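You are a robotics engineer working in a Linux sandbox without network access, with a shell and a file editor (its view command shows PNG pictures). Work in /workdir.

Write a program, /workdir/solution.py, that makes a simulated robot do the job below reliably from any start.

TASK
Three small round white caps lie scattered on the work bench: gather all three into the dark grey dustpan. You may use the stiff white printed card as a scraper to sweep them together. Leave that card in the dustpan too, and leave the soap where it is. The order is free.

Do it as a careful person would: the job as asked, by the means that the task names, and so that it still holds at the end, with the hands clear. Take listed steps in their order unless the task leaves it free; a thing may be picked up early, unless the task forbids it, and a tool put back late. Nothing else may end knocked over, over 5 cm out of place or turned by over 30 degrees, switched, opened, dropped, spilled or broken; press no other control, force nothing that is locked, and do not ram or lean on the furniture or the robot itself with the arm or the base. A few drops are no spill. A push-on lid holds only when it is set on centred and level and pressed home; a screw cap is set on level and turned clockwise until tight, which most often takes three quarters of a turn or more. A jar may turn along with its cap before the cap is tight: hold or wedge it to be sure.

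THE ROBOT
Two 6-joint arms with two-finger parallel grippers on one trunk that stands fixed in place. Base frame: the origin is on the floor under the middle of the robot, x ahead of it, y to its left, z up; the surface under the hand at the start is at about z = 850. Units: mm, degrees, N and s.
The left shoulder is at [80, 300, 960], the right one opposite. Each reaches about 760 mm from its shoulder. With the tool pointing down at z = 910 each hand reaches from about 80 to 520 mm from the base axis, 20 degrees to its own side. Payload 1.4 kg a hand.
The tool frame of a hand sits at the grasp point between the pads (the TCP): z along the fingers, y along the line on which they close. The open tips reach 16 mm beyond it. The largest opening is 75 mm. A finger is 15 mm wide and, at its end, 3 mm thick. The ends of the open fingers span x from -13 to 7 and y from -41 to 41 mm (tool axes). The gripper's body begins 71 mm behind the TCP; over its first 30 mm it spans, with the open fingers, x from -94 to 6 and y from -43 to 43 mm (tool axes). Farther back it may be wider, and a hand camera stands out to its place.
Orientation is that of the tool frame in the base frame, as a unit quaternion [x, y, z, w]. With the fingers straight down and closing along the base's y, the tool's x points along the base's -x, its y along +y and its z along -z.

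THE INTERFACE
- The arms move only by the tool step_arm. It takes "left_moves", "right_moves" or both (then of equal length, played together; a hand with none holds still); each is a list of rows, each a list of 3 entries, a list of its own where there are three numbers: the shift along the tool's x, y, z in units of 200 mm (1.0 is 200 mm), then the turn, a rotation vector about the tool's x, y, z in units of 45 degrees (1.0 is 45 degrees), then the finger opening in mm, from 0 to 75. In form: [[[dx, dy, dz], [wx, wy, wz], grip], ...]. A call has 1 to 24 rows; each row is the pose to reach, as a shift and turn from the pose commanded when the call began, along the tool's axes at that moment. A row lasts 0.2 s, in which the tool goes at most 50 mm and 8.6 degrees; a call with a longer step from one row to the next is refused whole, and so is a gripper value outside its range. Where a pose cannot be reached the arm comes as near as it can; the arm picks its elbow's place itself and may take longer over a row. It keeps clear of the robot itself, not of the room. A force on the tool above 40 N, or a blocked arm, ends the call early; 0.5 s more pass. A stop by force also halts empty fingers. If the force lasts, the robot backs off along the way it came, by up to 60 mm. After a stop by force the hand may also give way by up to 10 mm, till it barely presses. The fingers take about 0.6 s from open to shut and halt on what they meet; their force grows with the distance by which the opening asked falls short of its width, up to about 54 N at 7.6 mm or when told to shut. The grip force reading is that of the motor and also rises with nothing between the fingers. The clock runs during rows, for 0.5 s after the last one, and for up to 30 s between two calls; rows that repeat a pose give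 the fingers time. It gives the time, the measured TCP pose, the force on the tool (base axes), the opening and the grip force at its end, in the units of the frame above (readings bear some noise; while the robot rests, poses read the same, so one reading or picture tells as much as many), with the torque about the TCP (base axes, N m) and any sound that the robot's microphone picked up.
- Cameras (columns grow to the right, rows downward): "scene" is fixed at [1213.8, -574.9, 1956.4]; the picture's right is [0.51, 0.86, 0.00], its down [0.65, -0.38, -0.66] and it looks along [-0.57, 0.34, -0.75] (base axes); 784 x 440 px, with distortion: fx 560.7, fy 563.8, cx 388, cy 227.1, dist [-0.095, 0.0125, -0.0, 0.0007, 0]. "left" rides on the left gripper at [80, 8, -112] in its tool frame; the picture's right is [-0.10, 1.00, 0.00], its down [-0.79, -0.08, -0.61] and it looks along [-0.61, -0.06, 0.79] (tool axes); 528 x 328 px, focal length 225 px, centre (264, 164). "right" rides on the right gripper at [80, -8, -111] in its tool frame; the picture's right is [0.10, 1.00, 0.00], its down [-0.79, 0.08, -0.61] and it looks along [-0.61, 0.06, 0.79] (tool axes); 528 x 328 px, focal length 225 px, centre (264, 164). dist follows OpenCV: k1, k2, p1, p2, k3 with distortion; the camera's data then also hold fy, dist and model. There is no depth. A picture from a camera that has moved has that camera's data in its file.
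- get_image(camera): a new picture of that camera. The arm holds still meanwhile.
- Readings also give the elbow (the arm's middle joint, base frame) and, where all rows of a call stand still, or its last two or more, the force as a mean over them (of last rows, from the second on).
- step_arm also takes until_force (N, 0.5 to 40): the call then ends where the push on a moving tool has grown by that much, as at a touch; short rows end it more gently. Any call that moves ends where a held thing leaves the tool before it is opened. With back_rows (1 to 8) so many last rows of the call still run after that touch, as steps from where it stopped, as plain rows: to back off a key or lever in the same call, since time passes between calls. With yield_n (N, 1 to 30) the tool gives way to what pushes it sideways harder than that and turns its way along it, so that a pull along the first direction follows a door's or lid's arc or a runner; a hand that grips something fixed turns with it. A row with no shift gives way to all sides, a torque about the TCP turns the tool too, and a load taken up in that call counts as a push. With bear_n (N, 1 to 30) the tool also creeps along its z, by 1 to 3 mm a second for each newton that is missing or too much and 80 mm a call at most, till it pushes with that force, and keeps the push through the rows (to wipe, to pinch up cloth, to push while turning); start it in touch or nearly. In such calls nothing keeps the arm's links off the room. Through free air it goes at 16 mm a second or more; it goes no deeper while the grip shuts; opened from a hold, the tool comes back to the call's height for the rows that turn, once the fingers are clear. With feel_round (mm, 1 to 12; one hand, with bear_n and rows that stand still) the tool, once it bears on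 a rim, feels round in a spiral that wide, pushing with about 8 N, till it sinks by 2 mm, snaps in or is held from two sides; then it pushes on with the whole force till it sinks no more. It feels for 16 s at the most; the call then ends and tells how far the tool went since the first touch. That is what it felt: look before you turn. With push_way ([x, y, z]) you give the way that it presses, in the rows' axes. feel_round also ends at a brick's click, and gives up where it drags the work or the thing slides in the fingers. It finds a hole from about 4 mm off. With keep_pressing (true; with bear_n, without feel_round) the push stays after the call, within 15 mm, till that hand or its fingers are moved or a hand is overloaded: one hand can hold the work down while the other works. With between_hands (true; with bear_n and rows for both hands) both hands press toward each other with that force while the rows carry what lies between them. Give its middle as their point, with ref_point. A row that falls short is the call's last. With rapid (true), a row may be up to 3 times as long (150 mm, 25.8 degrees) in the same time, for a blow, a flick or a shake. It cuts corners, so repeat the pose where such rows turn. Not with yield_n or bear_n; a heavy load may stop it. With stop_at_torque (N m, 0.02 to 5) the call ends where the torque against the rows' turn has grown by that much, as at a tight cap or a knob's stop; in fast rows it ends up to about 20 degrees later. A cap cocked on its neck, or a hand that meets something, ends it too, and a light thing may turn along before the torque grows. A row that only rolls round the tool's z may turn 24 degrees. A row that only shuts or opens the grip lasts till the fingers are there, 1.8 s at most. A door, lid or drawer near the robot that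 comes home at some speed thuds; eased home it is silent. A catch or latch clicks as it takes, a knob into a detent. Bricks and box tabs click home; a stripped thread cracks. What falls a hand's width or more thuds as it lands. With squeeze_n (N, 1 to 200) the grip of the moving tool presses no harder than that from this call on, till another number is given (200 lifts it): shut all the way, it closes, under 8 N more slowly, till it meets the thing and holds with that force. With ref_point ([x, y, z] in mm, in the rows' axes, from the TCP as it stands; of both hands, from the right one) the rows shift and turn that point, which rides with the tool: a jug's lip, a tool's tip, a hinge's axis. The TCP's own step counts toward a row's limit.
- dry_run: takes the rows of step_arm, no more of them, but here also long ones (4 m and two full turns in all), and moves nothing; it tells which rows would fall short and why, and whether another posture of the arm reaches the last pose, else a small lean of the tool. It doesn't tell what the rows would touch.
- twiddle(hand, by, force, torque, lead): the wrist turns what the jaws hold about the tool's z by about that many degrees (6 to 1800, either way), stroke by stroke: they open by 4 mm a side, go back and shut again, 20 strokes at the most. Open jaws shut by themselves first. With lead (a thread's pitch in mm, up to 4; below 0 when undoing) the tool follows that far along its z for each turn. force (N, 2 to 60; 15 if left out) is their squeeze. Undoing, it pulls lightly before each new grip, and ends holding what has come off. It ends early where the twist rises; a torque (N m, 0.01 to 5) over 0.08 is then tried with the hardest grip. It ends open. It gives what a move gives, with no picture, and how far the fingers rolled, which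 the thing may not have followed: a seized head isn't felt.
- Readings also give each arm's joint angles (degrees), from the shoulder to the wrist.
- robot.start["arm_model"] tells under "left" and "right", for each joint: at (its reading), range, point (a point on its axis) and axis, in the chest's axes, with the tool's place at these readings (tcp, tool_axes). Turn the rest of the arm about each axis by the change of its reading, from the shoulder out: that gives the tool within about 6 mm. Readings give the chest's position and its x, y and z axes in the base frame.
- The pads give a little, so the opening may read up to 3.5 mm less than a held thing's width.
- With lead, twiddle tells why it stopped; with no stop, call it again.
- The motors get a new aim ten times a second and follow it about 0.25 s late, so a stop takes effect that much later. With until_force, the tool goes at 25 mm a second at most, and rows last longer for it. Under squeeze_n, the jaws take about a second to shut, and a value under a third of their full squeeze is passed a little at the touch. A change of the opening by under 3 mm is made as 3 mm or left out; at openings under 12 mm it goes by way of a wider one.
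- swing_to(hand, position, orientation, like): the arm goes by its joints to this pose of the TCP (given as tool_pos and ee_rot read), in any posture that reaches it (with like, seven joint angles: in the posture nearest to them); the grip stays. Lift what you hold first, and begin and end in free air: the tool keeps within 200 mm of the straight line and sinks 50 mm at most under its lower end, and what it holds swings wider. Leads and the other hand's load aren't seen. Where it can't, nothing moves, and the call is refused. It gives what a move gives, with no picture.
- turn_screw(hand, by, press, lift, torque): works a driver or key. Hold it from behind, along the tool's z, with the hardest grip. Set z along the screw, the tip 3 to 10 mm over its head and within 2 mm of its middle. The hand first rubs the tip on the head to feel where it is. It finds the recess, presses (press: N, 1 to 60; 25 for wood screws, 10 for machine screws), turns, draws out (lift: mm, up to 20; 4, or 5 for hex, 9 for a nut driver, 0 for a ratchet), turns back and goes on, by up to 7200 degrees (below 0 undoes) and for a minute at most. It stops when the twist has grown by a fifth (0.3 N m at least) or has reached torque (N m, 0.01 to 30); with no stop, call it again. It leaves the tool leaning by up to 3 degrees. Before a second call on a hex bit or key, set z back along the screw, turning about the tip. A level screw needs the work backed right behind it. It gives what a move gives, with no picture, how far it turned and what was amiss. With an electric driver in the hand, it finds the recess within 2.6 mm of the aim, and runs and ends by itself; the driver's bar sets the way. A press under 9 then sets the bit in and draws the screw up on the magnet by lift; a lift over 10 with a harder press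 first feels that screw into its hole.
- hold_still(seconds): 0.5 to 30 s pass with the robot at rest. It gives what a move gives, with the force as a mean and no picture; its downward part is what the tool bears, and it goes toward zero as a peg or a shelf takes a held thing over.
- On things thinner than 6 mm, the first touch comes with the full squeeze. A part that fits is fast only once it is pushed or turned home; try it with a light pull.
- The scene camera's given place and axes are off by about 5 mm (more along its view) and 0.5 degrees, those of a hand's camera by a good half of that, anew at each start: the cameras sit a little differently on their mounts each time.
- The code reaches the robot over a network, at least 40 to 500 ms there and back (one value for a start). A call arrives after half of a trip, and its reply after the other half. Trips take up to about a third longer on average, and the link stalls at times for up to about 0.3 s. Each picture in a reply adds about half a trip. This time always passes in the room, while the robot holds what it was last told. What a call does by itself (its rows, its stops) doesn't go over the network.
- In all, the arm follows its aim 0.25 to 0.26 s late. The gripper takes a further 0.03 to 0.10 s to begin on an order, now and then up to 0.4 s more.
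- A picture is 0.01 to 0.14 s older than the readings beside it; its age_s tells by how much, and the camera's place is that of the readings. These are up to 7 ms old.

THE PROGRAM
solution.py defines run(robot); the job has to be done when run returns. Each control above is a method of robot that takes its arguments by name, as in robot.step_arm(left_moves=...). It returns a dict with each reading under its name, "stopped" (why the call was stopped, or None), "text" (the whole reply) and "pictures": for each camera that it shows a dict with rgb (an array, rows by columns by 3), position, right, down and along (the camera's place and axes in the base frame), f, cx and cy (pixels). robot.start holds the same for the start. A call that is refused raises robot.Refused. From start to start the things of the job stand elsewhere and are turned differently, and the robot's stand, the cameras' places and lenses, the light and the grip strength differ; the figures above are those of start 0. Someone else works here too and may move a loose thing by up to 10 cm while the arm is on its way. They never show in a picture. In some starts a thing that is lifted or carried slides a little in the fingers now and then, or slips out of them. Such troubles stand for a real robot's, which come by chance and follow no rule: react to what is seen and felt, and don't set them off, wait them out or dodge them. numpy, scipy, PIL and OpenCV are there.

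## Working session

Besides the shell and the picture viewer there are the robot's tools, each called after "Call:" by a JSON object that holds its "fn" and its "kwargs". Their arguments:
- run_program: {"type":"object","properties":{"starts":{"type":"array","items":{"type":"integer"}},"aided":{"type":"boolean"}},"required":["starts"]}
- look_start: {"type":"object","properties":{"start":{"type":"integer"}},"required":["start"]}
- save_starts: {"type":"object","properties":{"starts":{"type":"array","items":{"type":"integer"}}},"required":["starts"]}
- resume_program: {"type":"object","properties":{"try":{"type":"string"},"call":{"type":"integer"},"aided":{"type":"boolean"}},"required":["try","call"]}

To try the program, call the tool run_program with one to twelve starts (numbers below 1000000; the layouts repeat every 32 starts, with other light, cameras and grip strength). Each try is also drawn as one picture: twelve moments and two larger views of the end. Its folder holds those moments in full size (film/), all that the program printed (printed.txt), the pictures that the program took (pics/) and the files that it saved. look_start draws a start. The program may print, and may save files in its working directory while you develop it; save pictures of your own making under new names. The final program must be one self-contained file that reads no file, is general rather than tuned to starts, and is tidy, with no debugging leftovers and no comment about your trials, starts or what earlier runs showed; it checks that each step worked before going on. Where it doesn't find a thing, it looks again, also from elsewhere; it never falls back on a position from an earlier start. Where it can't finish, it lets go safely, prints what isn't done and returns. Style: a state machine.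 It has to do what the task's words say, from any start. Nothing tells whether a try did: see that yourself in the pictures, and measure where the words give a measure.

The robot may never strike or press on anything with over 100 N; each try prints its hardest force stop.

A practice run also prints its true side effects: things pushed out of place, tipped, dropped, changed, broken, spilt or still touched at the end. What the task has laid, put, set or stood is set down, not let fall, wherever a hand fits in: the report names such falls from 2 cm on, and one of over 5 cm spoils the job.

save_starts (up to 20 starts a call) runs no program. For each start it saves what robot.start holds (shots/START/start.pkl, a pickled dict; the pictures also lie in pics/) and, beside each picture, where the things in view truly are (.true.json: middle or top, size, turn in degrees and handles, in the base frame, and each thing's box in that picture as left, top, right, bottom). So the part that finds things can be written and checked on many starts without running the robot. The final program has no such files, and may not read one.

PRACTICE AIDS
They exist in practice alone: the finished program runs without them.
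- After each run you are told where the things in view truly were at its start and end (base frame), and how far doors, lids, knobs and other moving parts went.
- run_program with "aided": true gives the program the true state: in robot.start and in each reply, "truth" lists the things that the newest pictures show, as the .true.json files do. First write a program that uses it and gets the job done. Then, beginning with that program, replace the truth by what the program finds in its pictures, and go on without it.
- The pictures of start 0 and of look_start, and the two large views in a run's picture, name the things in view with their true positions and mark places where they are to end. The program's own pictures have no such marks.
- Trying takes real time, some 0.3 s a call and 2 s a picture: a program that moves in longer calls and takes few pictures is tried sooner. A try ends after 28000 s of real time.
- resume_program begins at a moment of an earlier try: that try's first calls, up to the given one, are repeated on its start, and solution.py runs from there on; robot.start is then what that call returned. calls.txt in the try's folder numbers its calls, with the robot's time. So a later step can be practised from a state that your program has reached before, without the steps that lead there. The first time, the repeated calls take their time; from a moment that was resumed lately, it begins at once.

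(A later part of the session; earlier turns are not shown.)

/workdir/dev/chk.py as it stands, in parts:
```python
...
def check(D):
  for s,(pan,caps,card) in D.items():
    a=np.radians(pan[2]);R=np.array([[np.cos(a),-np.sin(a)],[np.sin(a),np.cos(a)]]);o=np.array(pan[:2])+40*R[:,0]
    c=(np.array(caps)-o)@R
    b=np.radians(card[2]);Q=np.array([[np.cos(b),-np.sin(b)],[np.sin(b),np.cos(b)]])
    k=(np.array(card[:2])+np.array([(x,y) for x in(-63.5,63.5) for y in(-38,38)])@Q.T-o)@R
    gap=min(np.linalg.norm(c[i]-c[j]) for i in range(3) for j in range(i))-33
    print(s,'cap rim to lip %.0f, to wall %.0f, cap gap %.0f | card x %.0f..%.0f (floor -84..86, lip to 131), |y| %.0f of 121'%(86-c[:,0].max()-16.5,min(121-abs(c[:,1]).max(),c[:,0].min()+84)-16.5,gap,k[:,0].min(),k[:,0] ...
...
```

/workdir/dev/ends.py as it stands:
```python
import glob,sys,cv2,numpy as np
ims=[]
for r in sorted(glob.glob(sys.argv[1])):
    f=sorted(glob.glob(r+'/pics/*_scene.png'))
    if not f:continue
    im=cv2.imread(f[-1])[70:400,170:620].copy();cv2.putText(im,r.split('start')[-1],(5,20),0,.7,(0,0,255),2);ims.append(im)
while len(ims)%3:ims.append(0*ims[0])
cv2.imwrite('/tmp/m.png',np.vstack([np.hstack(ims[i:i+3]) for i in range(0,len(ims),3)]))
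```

Call:
{"fn": "run_program", "kwargs": {"starts": [204,205,206,207,208,209,210,212,213,216,217,223]}}

```text
start 204: the program ran to its end; ended at 203 s after 136 calls; force stops 0; side effects: none; picture: runs/043_start204/film.png
truly, at the start (base frame, mm): lime shampoo cap middle [410.0, 20.0, 860.0], turned 90.0 degrees; dustpan middle [500.0, -308.0, 882.0], turned 90.0 degrees; gummy bottle cap middle [560.0, 170.0, 860.0], turned 90.0 degrees; musk shampoo cap middle [430.0, 140.0, 860.0], turned 90.0 degrees; shelf care card middle [550.0, 30.0, 914.0], turned 90.0 degrees; shea soap box middle [550.0, 30.0, 882.0], turned 90.0 degrees; self-inking stamp middle [670.0, -470.0, 894.0], turned -90.0 degrees; stamp's sprung foot middle [670.0, -470.0, 869.0], slid to -0.0 (shut 0.0, open 12.0); dusty rose soap pack middle [730.0, 245.0, 879.0], turned 90.0 degrees; sticky herbal soap pack middle [730.0, -130.0, 878.0], turned 90.0 degrees; dusty lemon soap pack middle [740.0, 130.0, 878.0], turned 90.0 degrees; dusty aqua soap pack middle [720.0, 0.0, 878.0], turned 90.0 degrees
truly, at the end (base frame, mm): lime shampoo cap middle [485.0, -239.0, 864.0], turned 55.0 degrees; dustpan middle [500.0, -308.0, 882.0], turned 90.0 degrees; gummy bottle cap middle [453.0, -286.0, 864.0], turned -68.0 degrees; musk shampoo cap middle [417.0, -239.0, 864.0], turned 42.0 degrees; shelf care card middle [550.0, -252.0, 854.0], turned 89.0 degrees
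truly, parts that move: stamp's sprung foot slides from 0 (shut) to 12 (open) mm: -0 at the start, -0 to -0 on the way, -0 at the end; scan key slides from 0 (shut) to 2 (open) mm: -0 at the start, -0 to -0 on the way, -0 at the end; kitchen scale tare button slides from 0 (shut) to 2 (open) mm: -0 at the start, -0 to -0 on the way, -0 at the end
Done: the three caps and the card lie in the dustpan.

start 205: the program ran to its end; ended at 216 s after 145 calls; force stops 0; side effects: none; picture: runs/043_start205/film.png
truly, at the start (base frame, mm): lime shampoo cap middle [460.0, 70.0, 860.0], turned 90.0 degrees; dustpan middle [508.0, -245.0, 882.0], turned -87.0 degrees; gummy bottle cap middle [610.0, 220.0, 860.0], turned 90.0 degrees; musk shampoo cap middle [480.0, 190.0, 860.0], turned 90.0 degrees; shelf care card middle [600.0, 80.0, 914.0], turned 90.0 degrees; shea soap box middle [600.0, 80.0, 882.0], turned 90.0 degrees; dusty rose soap pack middle [780.0, 295.0, 879.0], turned 90.0 degrees; dusty lemon soap pack middle [790.0, 180.0, 878.0], turned 90.0 degrees; self-inking stamp middle [720.0, -420.0, 894.0], turned -90.0 degrees; stamp's sprung foot middle [720.0, -420.0, 869.0], slid to -0.0 (shut 0.0, open 12.0)
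truly, at the end (base frame, mm): lime shampoo cap middle [494.0, -319.0, 864.0], turned 46.0 degrees; dustpan middle [507.0, -246.0, 882.0], turned -87.0 degrees; gummy bottle cap middle [461.0, -265.0, 864.0], turned 53.0 degrees; musk shampoo cap middle [423.0, -325.0, 864.0], turned -18.0 degrees; shelf care card middle [566.0, -297.0, 854.0], turned 91.0 degrees
truly, parts that move: stamp's sprung foot slides from 0 (shut) to 12 (open) mm: -0 at the start, -0 to -0 on the way, -0 at the end; scan key slides from 0 (shut) to 2 (open) mm: -0 at the start, -0 to -0 on the way, -0 at the end; print key slides from 0 (shut) to 2 (open) mm: -0 at the start, -0 to -0 on the way, -0 at the end
Done: the three caps and the card lie in the dustpan.

start 206: the program ran to its end; ended at 225 s after 120 calls; force stops 0; side effects: none; picture: runs/043_start206/film.png
truly, at the start (base frame, mm): lime shampoo cap middle [460.0, -30.0, 860.0], turned 90.0 degrees; dustpan middle [499.0, -350.0, 882.0], turned 93.0 degrees; gummy bottle cap middle [610.0, 120.0, 860.0], turned 90.0 degrees; musk shampoo cap middle [480.0, 90.0, 860.0], turned 90.0 degrees; shelf care card middle [600.0, -20.0, 914.0], turned 90.0 degrees; shea soap box middle [600.0, -20.0, 882.0], turned 90.0 degrees; self-inking stamp middle [720.0, -520.0, 894.0], turned -90.0 degrees; stamp's sprung foot middle [720.0, -520.0, 869.0], slid to -0.0 (shut 0.0, open 12.0); dusty rose soap pack middle [780.0, 195.0, 879.0], turned 90.0 degrees; sticky herbal soap pack middle [780.0, -180.0, 878.0], turned 90.0 degrees; dusty aqua soap pack middle [770.0, -50.0, 878.0], turned 90.0 degrees
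truly, at the end (base frame, mm): lime shampoo cap middle [475.0, -281.0, 864.0], turned 59.0 degrees; dustpan middle [498.0, -351.0, 882.0], turned 93.0 degrees; gummy bottle cap middle [485.0, -334.0, 864.0], turned -56.0 degrees; musk shampoo cap middle [423.0, -306.0, 864.0], turned 64.0 degrees; shelf care card middle [546.0, -288.0, 854.0], turned 91.0 degrees
truly, parts that move: stamp's sprung foot slides from 0 (shut) to 12 (open) mm: -0 at the start, -0 to -0 on the way, -0 at the end; scan key slides from 0 (shut) to 2 (open) mm: -0 at the start, -0 to -0 on the way, -0 at the end; kitchen scale tare button slides from 0 (shut) to 2 (open) mm: -0 at the start, -0 to -0 on the way, -0 at the end
Done: the three caps and the card lie in the dustpan.

start 207: the program ran to its end; ended at 166 s after 116 calls; force stops 0; side effects: none; picture: runs/043_start207/film.png
truly, at the start (base frame, mm): lime shampoo cap middle [460.0, -30.0, 860.0], turned 90.0 degrees; dustpan middle [550.0, -358.0, 882.0], turned 90.0 degrees; gummy bottle cap middle [610.0, 120.0, 860.0], turned 90.0 degrees; musk shampoo cap middle [480.0, 90.0, 860.0], turned 90.0 degrees; shelf care card middle [600.0, -20.0, 914.0], turned 90.0 degrees; shea soap box middle [600.0, -20.0, 882.0], turned 90.0 degrees; dusty rose soap pack middle [780.0, 195.0, 879.0], turned 90.0 degrees; dusty lemon soap pack middle [790.0, 80.0, 878.0], turned 90.0 degrees
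truly, at the end (base frame, mm): lime shampoo cap middle [530.0, -285.0, 864.0], turned 55.0 degrees; dustpan middle [550.0, -355.0, 882.0], turned 90.0 degrees; gummy bottle cap middle [528.0, -327.0, 864.0], turned -27.0 degrees; musk shampoo cap middle [479.0, -316.0, 864.0], turned 62.0 degrees; shelf care card middle [600.0, -302.0, 854.0], turned 85.0 degrees
truly, parts that move: stamp's sprung foot slides from 0 (shut) to 12 (open) mm: -0 at the start, -0 to -0 on the way, -0 at the end; scan key slides from 0 (shut) to 2 (open) mm: -0 at the start, -0 to -0 on the way, -0 at the end; kitchen scale tare button slides from 0 (shut) to 2 (open) mm: -0 at the start, -0 to -0 on the way, -0 at the end
Done: the three caps and the card lie in the dustpan.

start 208: the program ran to its end; ended at 178 s after 114 calls; force stops 0; side effects: none; picture: runs/043_start208/film.png
truly, at the start (base frame, mm): lime shampoo cap middle [410.0, 20.0, 860.0], turned 90.0 degrees; dustpan middle [479.0, -317.0, 882.0], turned 84.0 degrees; gummy bottle cap middle [560.0, 170.0, 860.0], turned 90.0 degrees; musk shampoo cap middle [430.0, 140.0, 860.0], turned 90.0 degrees; shelf care card middle [550.0, 30.0, 914.0], turned 90.0 degrees; shea soap box middle [550.0, 30.0, 882.0], turned 90.0 degrees; self-inking stamp middle [670.0, -470.0, 894.0], turned -90.0 degrees; stamp's sprung foot middle [670.0, -470.0, 869.0], slid to -0.0 (shut 0.0, open 12.0); dusty rose soap pack middle [730.0, 245.0, 879.0], turned 90.0 degrees; sticky herbal soap pack middle [730.0, -130.0, 878.0], turned 90.0 degrees; dusty lemon soap pack middle [740.0, 130.0, 878.0], turned 90.0 degrees; dusty aqua soap pack middle [720.0, 0.0, 878.0], turned 90.0 degrees
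truly, at the end (base frame, mm): lime shampoo cap middle [474.0, -246.0, 864.0], turned 56.0 degrees; dustpan middle [479.0, -317.0, 882.0], turned 84.0 degrees; gummy bottle cap middle [466.0, -295.0, 864.0], turned -46.0 degrees; musk shampoo cap middle [422.0, -260.0, 864.0], turned 52.0 degrees; shelf care card middle [538.0, -265.0, 854.0], turned 84.0 degrees
truly, parts that move: stamp's sprung foot slides from 0 (shut) to 12 (open) mm: -0 at the start, -0 to -0 on the way, -0 at the end; scan key slides from 0 (shut) to 2 (open) mm: -0 at the start, -0 to -0 on the way, -0 at the end; kitchen scale tare button slides from 0 (shut) to 2 (open) mm: -0 at the start, -0 to -0 on the way, -0 at the end
Done: the three caps and the card lie in the dustpan.

start 209: the program ran to its end; ended at 176 s after 117 calls; force stops 0; side effects: none; picture: runs/043_start209/film.png
truly, at the start (base frame, mm): lime shampoo cap middle [460.0, -30.0, 860.0], turned 90.0 degrees; dustpan middle [550.0, -367.0, 882.0], turned 95.0 degrees; gummy bottle cap middle [610.0, 120.0, 860.0], turned 90.0 degrees; musk shampoo cap middle [480.0, 90.0, 860.0], turned 90.0 degrees; shelf care card middle [600.0, -20.0, 914.0], turned 90.0 degrees; shea soap box middle [600.0, -20.0, 882.0], turned 90.0 degrees; dusty rose soap pack middle [780.0, 195.0, 879.0], turned 90.0 degrees
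truly, at the end (base frame, mm): lime shampoo cap middle [529.0, -297.0, 864.0], turned 56.0 degrees; dustpan middle [550.0, -367.0, 882.0], turned 95.0 degrees; gummy bottle cap middle [534.0, -345.0, 864.0], turned -44.0 degrees; musk shampoo cap middle [480.0, -323.0, 864.0], turned 63.0 degrees; shelf care card middle [598.0, -303.0, 854.0], turned 92.0 degrees
truly, parts that move: stamp's sprung foot slides from 0 (shut) to 12 (open) mm: -0 at the start, -0 to -0 on the way, -0 at the end; scan key slides from 0 (shut) to 2 (open) mm: -0 at the start, -0 to -0 on the way, -0 at the end; kitchen scale tare button slides from 0 (shut) to 2 (open) mm: -0 at the start, -0 to -0 on the way, -0 at the end
Done: the three caps and the card lie in the dustpan.

start 210: the program ran to its end; ended at 186 s after 133 calls; force stops 0; side effects: none; picture: runs/043_start210/film.png
truly, at the start (base frame, mm): lime shampoo cap middle [410.0, 20.0, 860.0], turned 90.0 degrees; dustpan middle [476.0, -279.0, 882.0], turned 105.0 degrees; gummy bottle cap middle [560.0, 170.0, 860.0], turned 90.0 degrees; musk shampoo cap middle [430.0, 140.0, 860.0], turned 90.0 degrees; shelf care card middle [550.0, 30.0, 914.0], turned 90.0 degrees; shea soap box middle [550.0, 30.0, 882.0], turned 90.0 degrees; dusty rose soap pack middle [730.0, 245.0, 879.0], turned 90.0 degrees; dusty lemon soap pack middle [740.0, 130.0, 878.0], turned 90.0 degrees; self-inking stamp middle [670.0, -470.0, 894.0], turned -90.0 degrees; stamp's sprung foot middle [670.0, -470.0, 869.0], slid to -0.0 (shut 0.0, open 12.0); dusty aqua soap pack middle [720.0, 0.0, 878.0], turned 90.0 degrees
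truly, at the end (base frame, mm): lime shampoo cap middle [441.0, -211.0, 864.0], turned 57.0 degrees; dustpan middle [474.0, -274.0, 882.0], turned 104.0 degrees; gummy bottle cap middle [421.0, -266.0, 864.0], turned -44.0 degrees; musk shampoo cap middle [372.0, -227.0, 864.0], turned 42.0 degrees; shelf care card middle [511.0, -208.0, 854.0], turned 103.0 degrees
truly, parts that move: stamp's sprung foot slides from 0 (shut) to 12 (open) mm: -0 at the start, -0 to -0 on the way, -0 at the end; scan key slides from 0 (shut) to 2 (open) mm: -0 at the start, -0 to -0 on the way, -0 at the end
Done: the three caps and the card lie in the dustpan.

start 212: the program ran to its end; ended at 229 s after 133 calls; force stops 0; side effects: none; picture: runs/043_start212/film.png
truly, at the start (base frame, mm): lime shampoo cap middle [460.0, 20.0, 860.0], turned 90.0 degrees; dustpan middle [550.0, -308.0, 882.0], turned 90.0 degrees; gummy bottle cap middle [610.0, 170.0, 860.0], turned 90.0 degrees; musk shampoo cap middle [480.0, 140.0, 860.0], turned 90.0 degrees; shelf care card middle [600.0, 30.0, 914.0], turned 90.0 degrees; shea soap box middle [600.0, 30.0, 882.0], turned 90.0 degrees; dusty rose soap pack middle [780.0, 245.0, 879.0], turned 90.0 degrees; dusty lemon soap pack middle [790.0, 130.0, 878.0], turned 90.0 degrees; self-inking stamp middle [720.0, -470.0, 894.0], turned -90.0 degrees; stamp's sprung foot middle [720.0, -470.0, 869.0], slid to -0.0 (shut 0.0, open 12.0)
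truly, at the end (base frame, mm): lime shampoo cap middle [532.0, -236.0, 864.0], turned 59.0 degrees; dustpan middle [550.0, -305.0, 882.0], turned 90.0 degrees; gummy bottle cap middle [498.0, -277.0, 864.0], turned -42.0 degrees; musk shampoo cap middle [466.0, -236.0, 864.0], turned 50.0 degrees; shelf care card middle [601.0, -250.0, 854.0], turned 90.0 degrees
truly, parts that move: stamp's sprung foot slides from 0 (shut) to 12 (open) mm: -0 at the start, -0 to -0 on the way, -0 at the end; scan key slides from 0 (shut) to 2 (open) mm: -0 at the start, -0 to -0 on the way, -0 at the end; kitchen scale tare button slides from 0 (shut) to 2 (open) mm: -0 at the start, -0 to -0 on the way, -0 at the end
Done: the three caps and the card lie in the dustpan.

start 213: the program ran to its end; ended at 237 s after 155 calls; force stops 0; side effects: none; picture: runs/043_start213/film.png
truly, at the start (base frame, mm): lime shampoo cap middle [360.0, 70.0, 860.0], turned 90.0 degrees; dustpan middle [405.0, -298.0, 882.0], turned 90.0 degrees; gummy bottle cap middle [510.0, 220.0, 860.0], turned 90.0 degrees; musk shampoo cap middle [380.0, 190.0, 860.0], turned 90.0 degrees; shelf care card middle [500.0, 80.0, 914.0], turned 90.0 degrees; shea soap box middle [500.0, 80.0, 882.0], turned 90.0 degrees; dusty rose soap pack middle [680.0, 295.0, 879.0], turned 90.0 degrees; self-inking stamp middle [620.0, -420.0, 894.0], turned -90.0 degrees; stamp's sprung foot middle [620.0, -420.0, 869.0], slid to -0.0 (shut 0.0, open 12.0); dusty lemon soap pack middle [690.0, 180.0, 878.0], turned 90.0 degrees; sticky herbal soap pack middle [680.0, -80.0, 878.0], turned 90.0 degrees; dusty aqua soap pack middle [670.0, 50.0, 878.0], turned 90.0 degrees; wad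 of shrink film middle [800.0, 353.0, 855.0], its own corners [[783.0, 341.0, 850.0], [818.0, 384.0, 858.0], [827.0, 362.0, 859.0], [775.0, 322.0, 852.0]], 24% lying open; scan key middle [800.0, -320.0, 879.0], slid to -0.0 (shut 0.0, open 2.0)
truly, at the end (base frame, mm): lime shampoo cap middle [390.0, -225.0, 864.0], turned 51.0 degrees; dustpan middle [404.0, -295.0, 882.0], turned 89.0 degrees; gummy bottle cap middle [354.0, -276.0, 864.0], turned -32.0 degrees; musk shampoo cap middle [319.0, -224.0, 864.0], turned 30.0 degrees; shelf care card middle [463.0, -240.0, 854.0], turned 91.0 degrees
truly, parts that move: stamp's sprung foot slides from 0 (shut) to 12 (open) mm: -0 at the start, -0 to -0 on the way, -0 at the end; scan key slides from 0 (shut) to 2 (open) mm: -0 at the start, -0 to -0 on the way, -0 at the end
Done: the three caps and the card lie in the dustpan.

start 216: the program ran to its end; ended at 200 s after 114 calls; force stops 0; side effects: none; picture: runs/043_start216/film.png
truly, at the start (base frame, mm): lime shampoo cap middle [360.0, 70.0, 860.0], turned 90.0 degrees; dustpan middle [422.0, -235.0, 882.0], turned -75.0 degrees; gummy bottle cap middle [510.0, 220.0, 860.0], turned 90.0 degrees; musk shampoo cap middle [380.0, 190.0, 860.0], turned 90.0 degrees; shelf care card middle [500.0, 80.0, 914.0], turned 90.0 degrees; shea soap box middle [500.0, 80.0, 882.0], turned 90.0 degrees; self-inking stamp middle [620.0, -420.0, 894.0], turned -90.0 degrees; stamp's sprung foot middle [620.0, -420.0, 869.0], slid to -0.0 (shut 0.0, open 12.0); dusty rose soap pack middle [680.0, 295.0, 879.0], turned 90.0 degrees; dusty lemon soap pack middle [690.0, 180.0, 878.0], turned 90.0 degrees; sticky herbal soap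 pack middle [680.0, -80.0, 878.0], turned 90.0 degrees; dusty aqua soap pack middle [670.0, 50.0, 878.0], turned 90.0 degrees; scan key middle [800.0, -320.0, 879.0], slid to -0.0 (shut 0.0, open 2.0)
truly, at the end (base frame, mm): lime shampoo cap middle [423.0, -310.0, 864.0], turned 37.0 degrees; dustpan middle [422.0, -235.0, 882.0], turned -75.0 degrees; gummy bottle cap middle [412.0, -257.0, 864.0], turned 86.0 degrees; musk shampoo cap middle [371.0, -300.0, 864.0], turned 24.0 degrees; shelf care card middle [485.0, -281.0, 854.0], turned 104.0 degrees
truly, parts that move: stamp's sprung foot slides from 0 (shut) to 12 (open) mm: -0 at the start, -0 to -0 on the way, -0 at the end; scan key slides from 0 (shut) to 2 (open) mm: -0 at the start, -0 to -0 on the way, -0 at the end; print key slides from 0 (shut) to 2 (open) mm: -0 at the start, -0 to -0 on the way, -0 at the end; kitchen scale tare button slides from 0 (shut) to 2 (open) mm: -0 at the start, -0 to -0 on the way, -0 at the end
Done: the three caps and the card lie in the dustpan.

start 217: the program ran to its end; ended at 202 s after 144 calls; force stops 0; side effects: none; picture: runs/043_start217/film.png
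truly, at the start (base frame, mm): lime shampoo cap middle [460.0, 20.0, 860.0], turned 90.0 degrees; dustpan middle [550.0, -308.0, 882.0], turned 90.0 degrees; gummy bottle cap middle [610.0, 170.0, 860.0], turned 90.0 degrees; musk shampoo cap middle [480.0, 140.0, 860.0], turned 90.0 degrees; shelf care card middle [600.0, 30.0, 914.0], turned 90.0 degrees; shea soap box middle [600.0, 30.0, 882.0], turned 90.0 degrees; dusty rose soap pack middle [780.0, 245.0, 879.0], turned 90.0 degrees; dusty lemon soap pack middle [790.0, 130.0, 878.0], turned 90.0 degrees; self-inking stamp middle [720.0, -470.0, 894.0], turned -90.0 degrees; stamp's sprung foot middle [720.0, -470.0, 869.0], slid to -0.0 (shut 0.0, open 12.0)
truly, at the end (base frame, mm): lime shampoo cap middle [528.0, -233.0, 864.0], turned 58.0 degrees; dustpan middle [549.0, -308.0, 882.0], turned 90.0 degrees; gummy bottle cap middle [501.0, -284.0, 864.0], turned -41.0 degrees; musk shampoo cap middle [463.0, -234.0, 864.0], turned 51.0 degrees; shelf care card middle [599.0, -254.0, 854.0], turned 91.0 degrees
truly, parts that move: stamp's sprung foot slides from 0 (shut) to 12 (open) mm: -0 at the start, -0 to -0 on the way, -0 at the end; scan key slides from 0 (shut) to 2 (open) mm: -0 at the start, -0 to -0 on the way, -0 at the end; kitchen scale tare button slides from 0 (shut) to 2 (open) mm: -0 at the start, -0 to -0 on the way, -0 at the end
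Done: the three caps and the card lie in the dustpan.

start 223: the program ran to its end; ended at 174 s after 117 calls; force stops 0; side effects: none; picture: runs/043_start223/film.png
truly, at the start (base frame, mm): lime shampoo cap middle [460.0, -30.0, 860.0], turned 90.0 degrees; dustpan middle [517.0, -321.0, 882.0], turned 108.0 degrees; gummy bottle cap middle [610.0, 120.0, 860.0], turned 90.0 degrees; musk shampoo cap middle [480.0, 90.0, 860.0], turned 90.0 degrees; shelf care card middle [600.0, -20.0, 914.0], turned 90.0 degrees; shea soap box middle [600.0, -20.0, 882.0], turned 90.0 degrees; dusty rose soap pack middle [780.0, 195.0, 879.0], turned 90.0 degrees
truly, at the end (base frame, mm): lime shampoo cap middle [477.0, -258.0, 864.0], turned 62.0 degrees; dustpan middle [517.0, -321.0, 882.0], turned 108.0 degrees; gummy bottle cap middle [497.0, -308.0, 864.0], turned -32.0 degrees; musk shampoo cap middle [435.0, -291.0, 864.0], turned 68.0 degrees; shelf care card middle [548.0, -251.0, 854.0], turned 107.0 degrees
truly, parts that move: stamp's sprung foot slides from 0 (shut) to 12 (open) mm: -0 at the start, -0 to -0 on the way, -0 at the end; scan key slides from 0 (shut) to 2 (open) mm: -0 at the start, -0 to -0 on the way, -0 at the end; kitchen scale tare button slides from 0 (shut) to 2 (open) mm: -0 at the start, -0 to -0 on the way, -0 at the end
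Done: the three caps and the card lie in the dustpan.
```

```bash
cd /workdir/dev; PYTHONPATH=. python3 - <<'E'
from chk import check
check({
204:((500,-308,90),[(485,-239),(453,-286),(417,-239)],(550,-252,89)),
205:((507,-246,-87),[(494,-319),(461,-265),(423,-325)],(566,-297,91)),
206:((498,-351,93),[(475,-281),(485,-334),(423,-306)],(546,-288,91)),
207:((550,-355,90),[(530,-285),(528,-327),(479,-316)],(600,-302,85)),
208:((479,-317,84),[(474,-246),(466,-295),(422,-260)],(538,-265,84)),
209:((550,-367,95),[(529,-297),(534,-345),(480,-323)],(598,-303,92)),
210:((474,-274,104),[(441,-211),(421,-266),(372,-227)],(511,-208,103)),
212:((550,-305,90),[(532,-236),(498,-277),(466,-236)],(601,-250,90)),
213:((404,-295,89),[(390,-225),(354,-276),(319,-224)],(463,-240,91)),
216:((422,-235,-75),[(423,-310),(412,-257),(371,-300)],(485,-281,104)),
217:((549,-308,90),[(528,-233),(501,-284),(463,-234)],(599,-254,91)),
223:((517,-321,108),[(477,-258),(497,-308),(435,-291)],(548,-251,107))})
E
python3 ends.py '../runs/043*'; cat ../runs/043*/printed.txt | sort | uniq -c; md5sum ../solution.py ../runs/043_start204/solution.py
```

```text
204 cap rim to lip 40, to wall 22, cap gap 24 | card x -48..80 (floor -84..86, lip to 131), |y| 89 of 121
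205 cap rim to lip 35, to wall 16, cap gap 30 | card x -51..79 (floor -84..86, lip to 131), |y| 96 of 121
206 cap rim to lip 38, to wall 32, cap gap 21 | card x -44..85 (floor -84..86, lip to 131), |y| 91 of 121
207 cap rim to lip 40, to wall 34, cap gap 9 | card x -54..80 (floor -84..86, lip to 131), |y| 93 of 121
208 cap rim to lip 39, to wall 42, cap gap 17 | card x -46..81 (floor -84..86, lip to 131), |y| 91 of 121
209 cap rim to lip 38, to wall 39, cap gap 15 | card x -46..85 (floor -84..86, lip to 131), |y| 95 of 121
210 cap rim to lip 39, to wall 17, cap gap 26 | card x -49..79 (floor -84..86, lip to 131), |y| 91 of 121
212 cap rim to lip 40, to wall 20, cap gap 19 | card x -48..78 (floor -84..86, lip to 131), |y| 89 of 121
213 cap rim to lip 40, to wall 18, cap gap 29 | card x -49..81 (floor -84..86, lip to 131), |y| 98 of 121
216 cap rim to lip 37, to wall 38, cap gap 20 | card x -43..85 (floor -84..86, lip to 131), |y| 88 of 121
217 cap rim to lip 34, to wall 18, cap gap 25 | card x -50..78 (floor -84..86, lip to 131), |y| 89 of 121
223 cap rim to lip 37, to wall 36, cap gap 20 | card x -47..81 (floor -84..86, lip to 131), |y| 90 of 121
     12 Done: the three caps and the card lie in the dustpan.
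b931b94b3b17e6a1e3a5010c20aeef11  ../solution.py
b931b94b3b17e6a1e3a5010c20aeef11  ../runs/043_start204/solution.py
```

View /tmp/m.png

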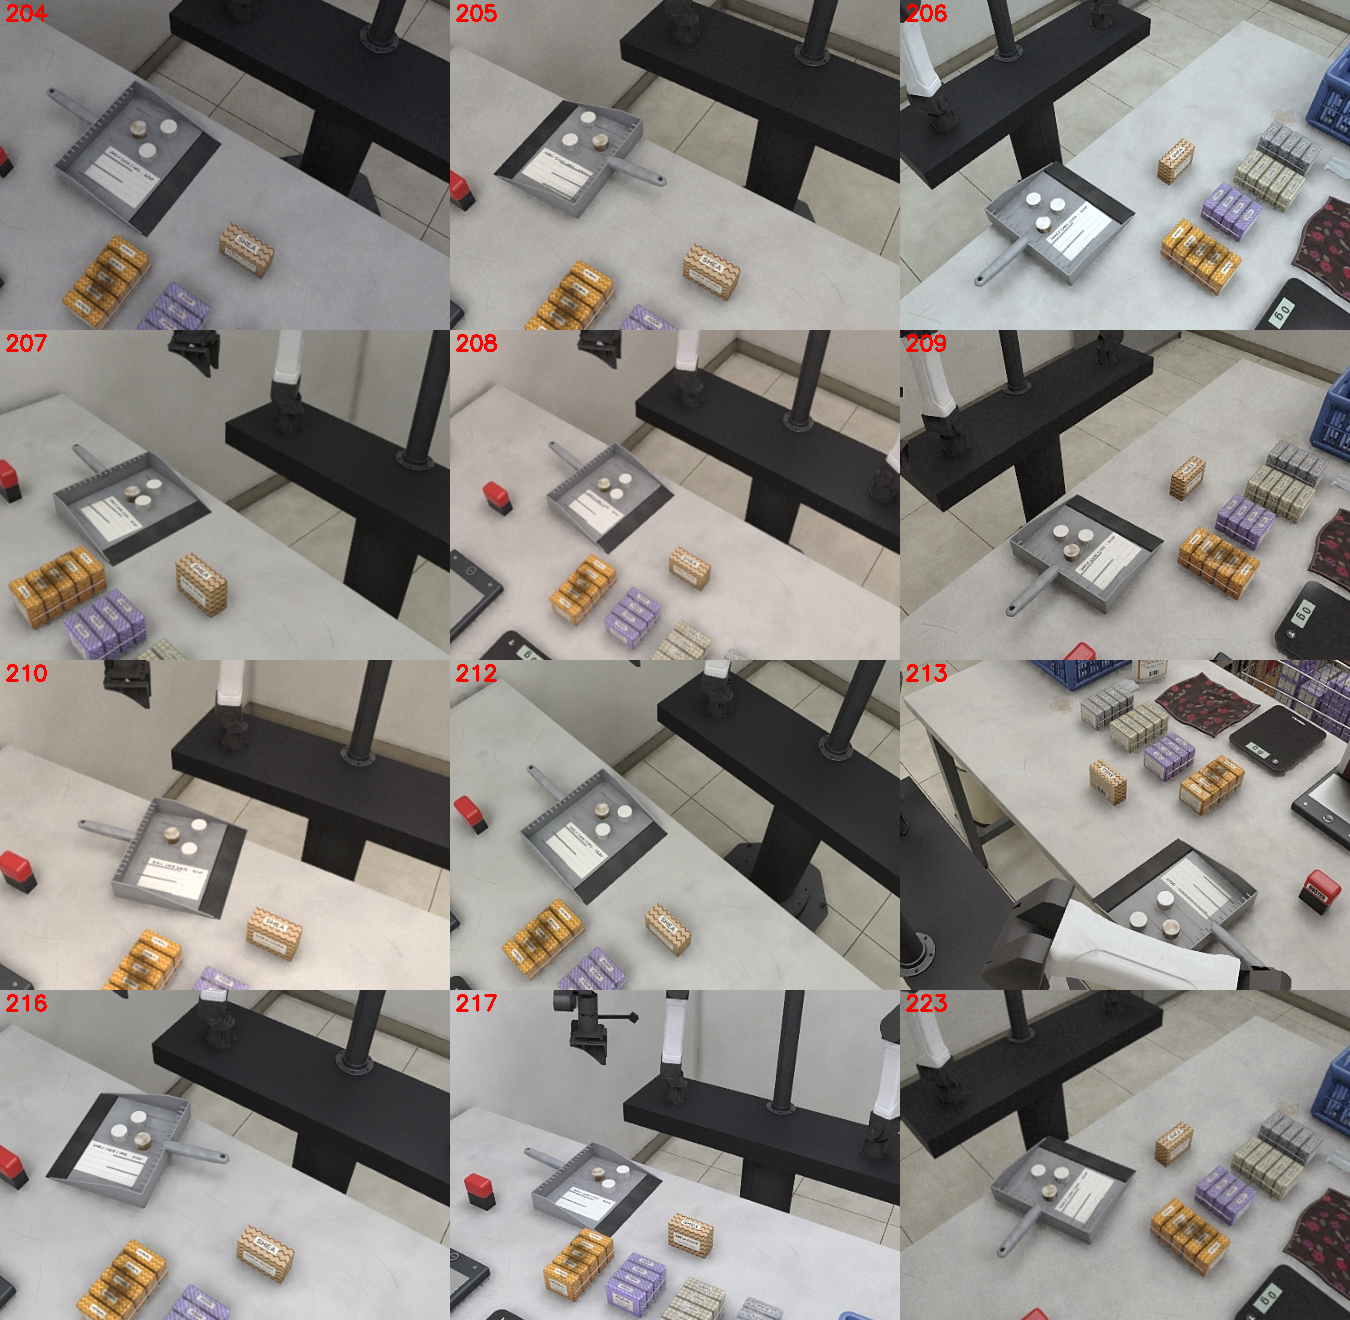

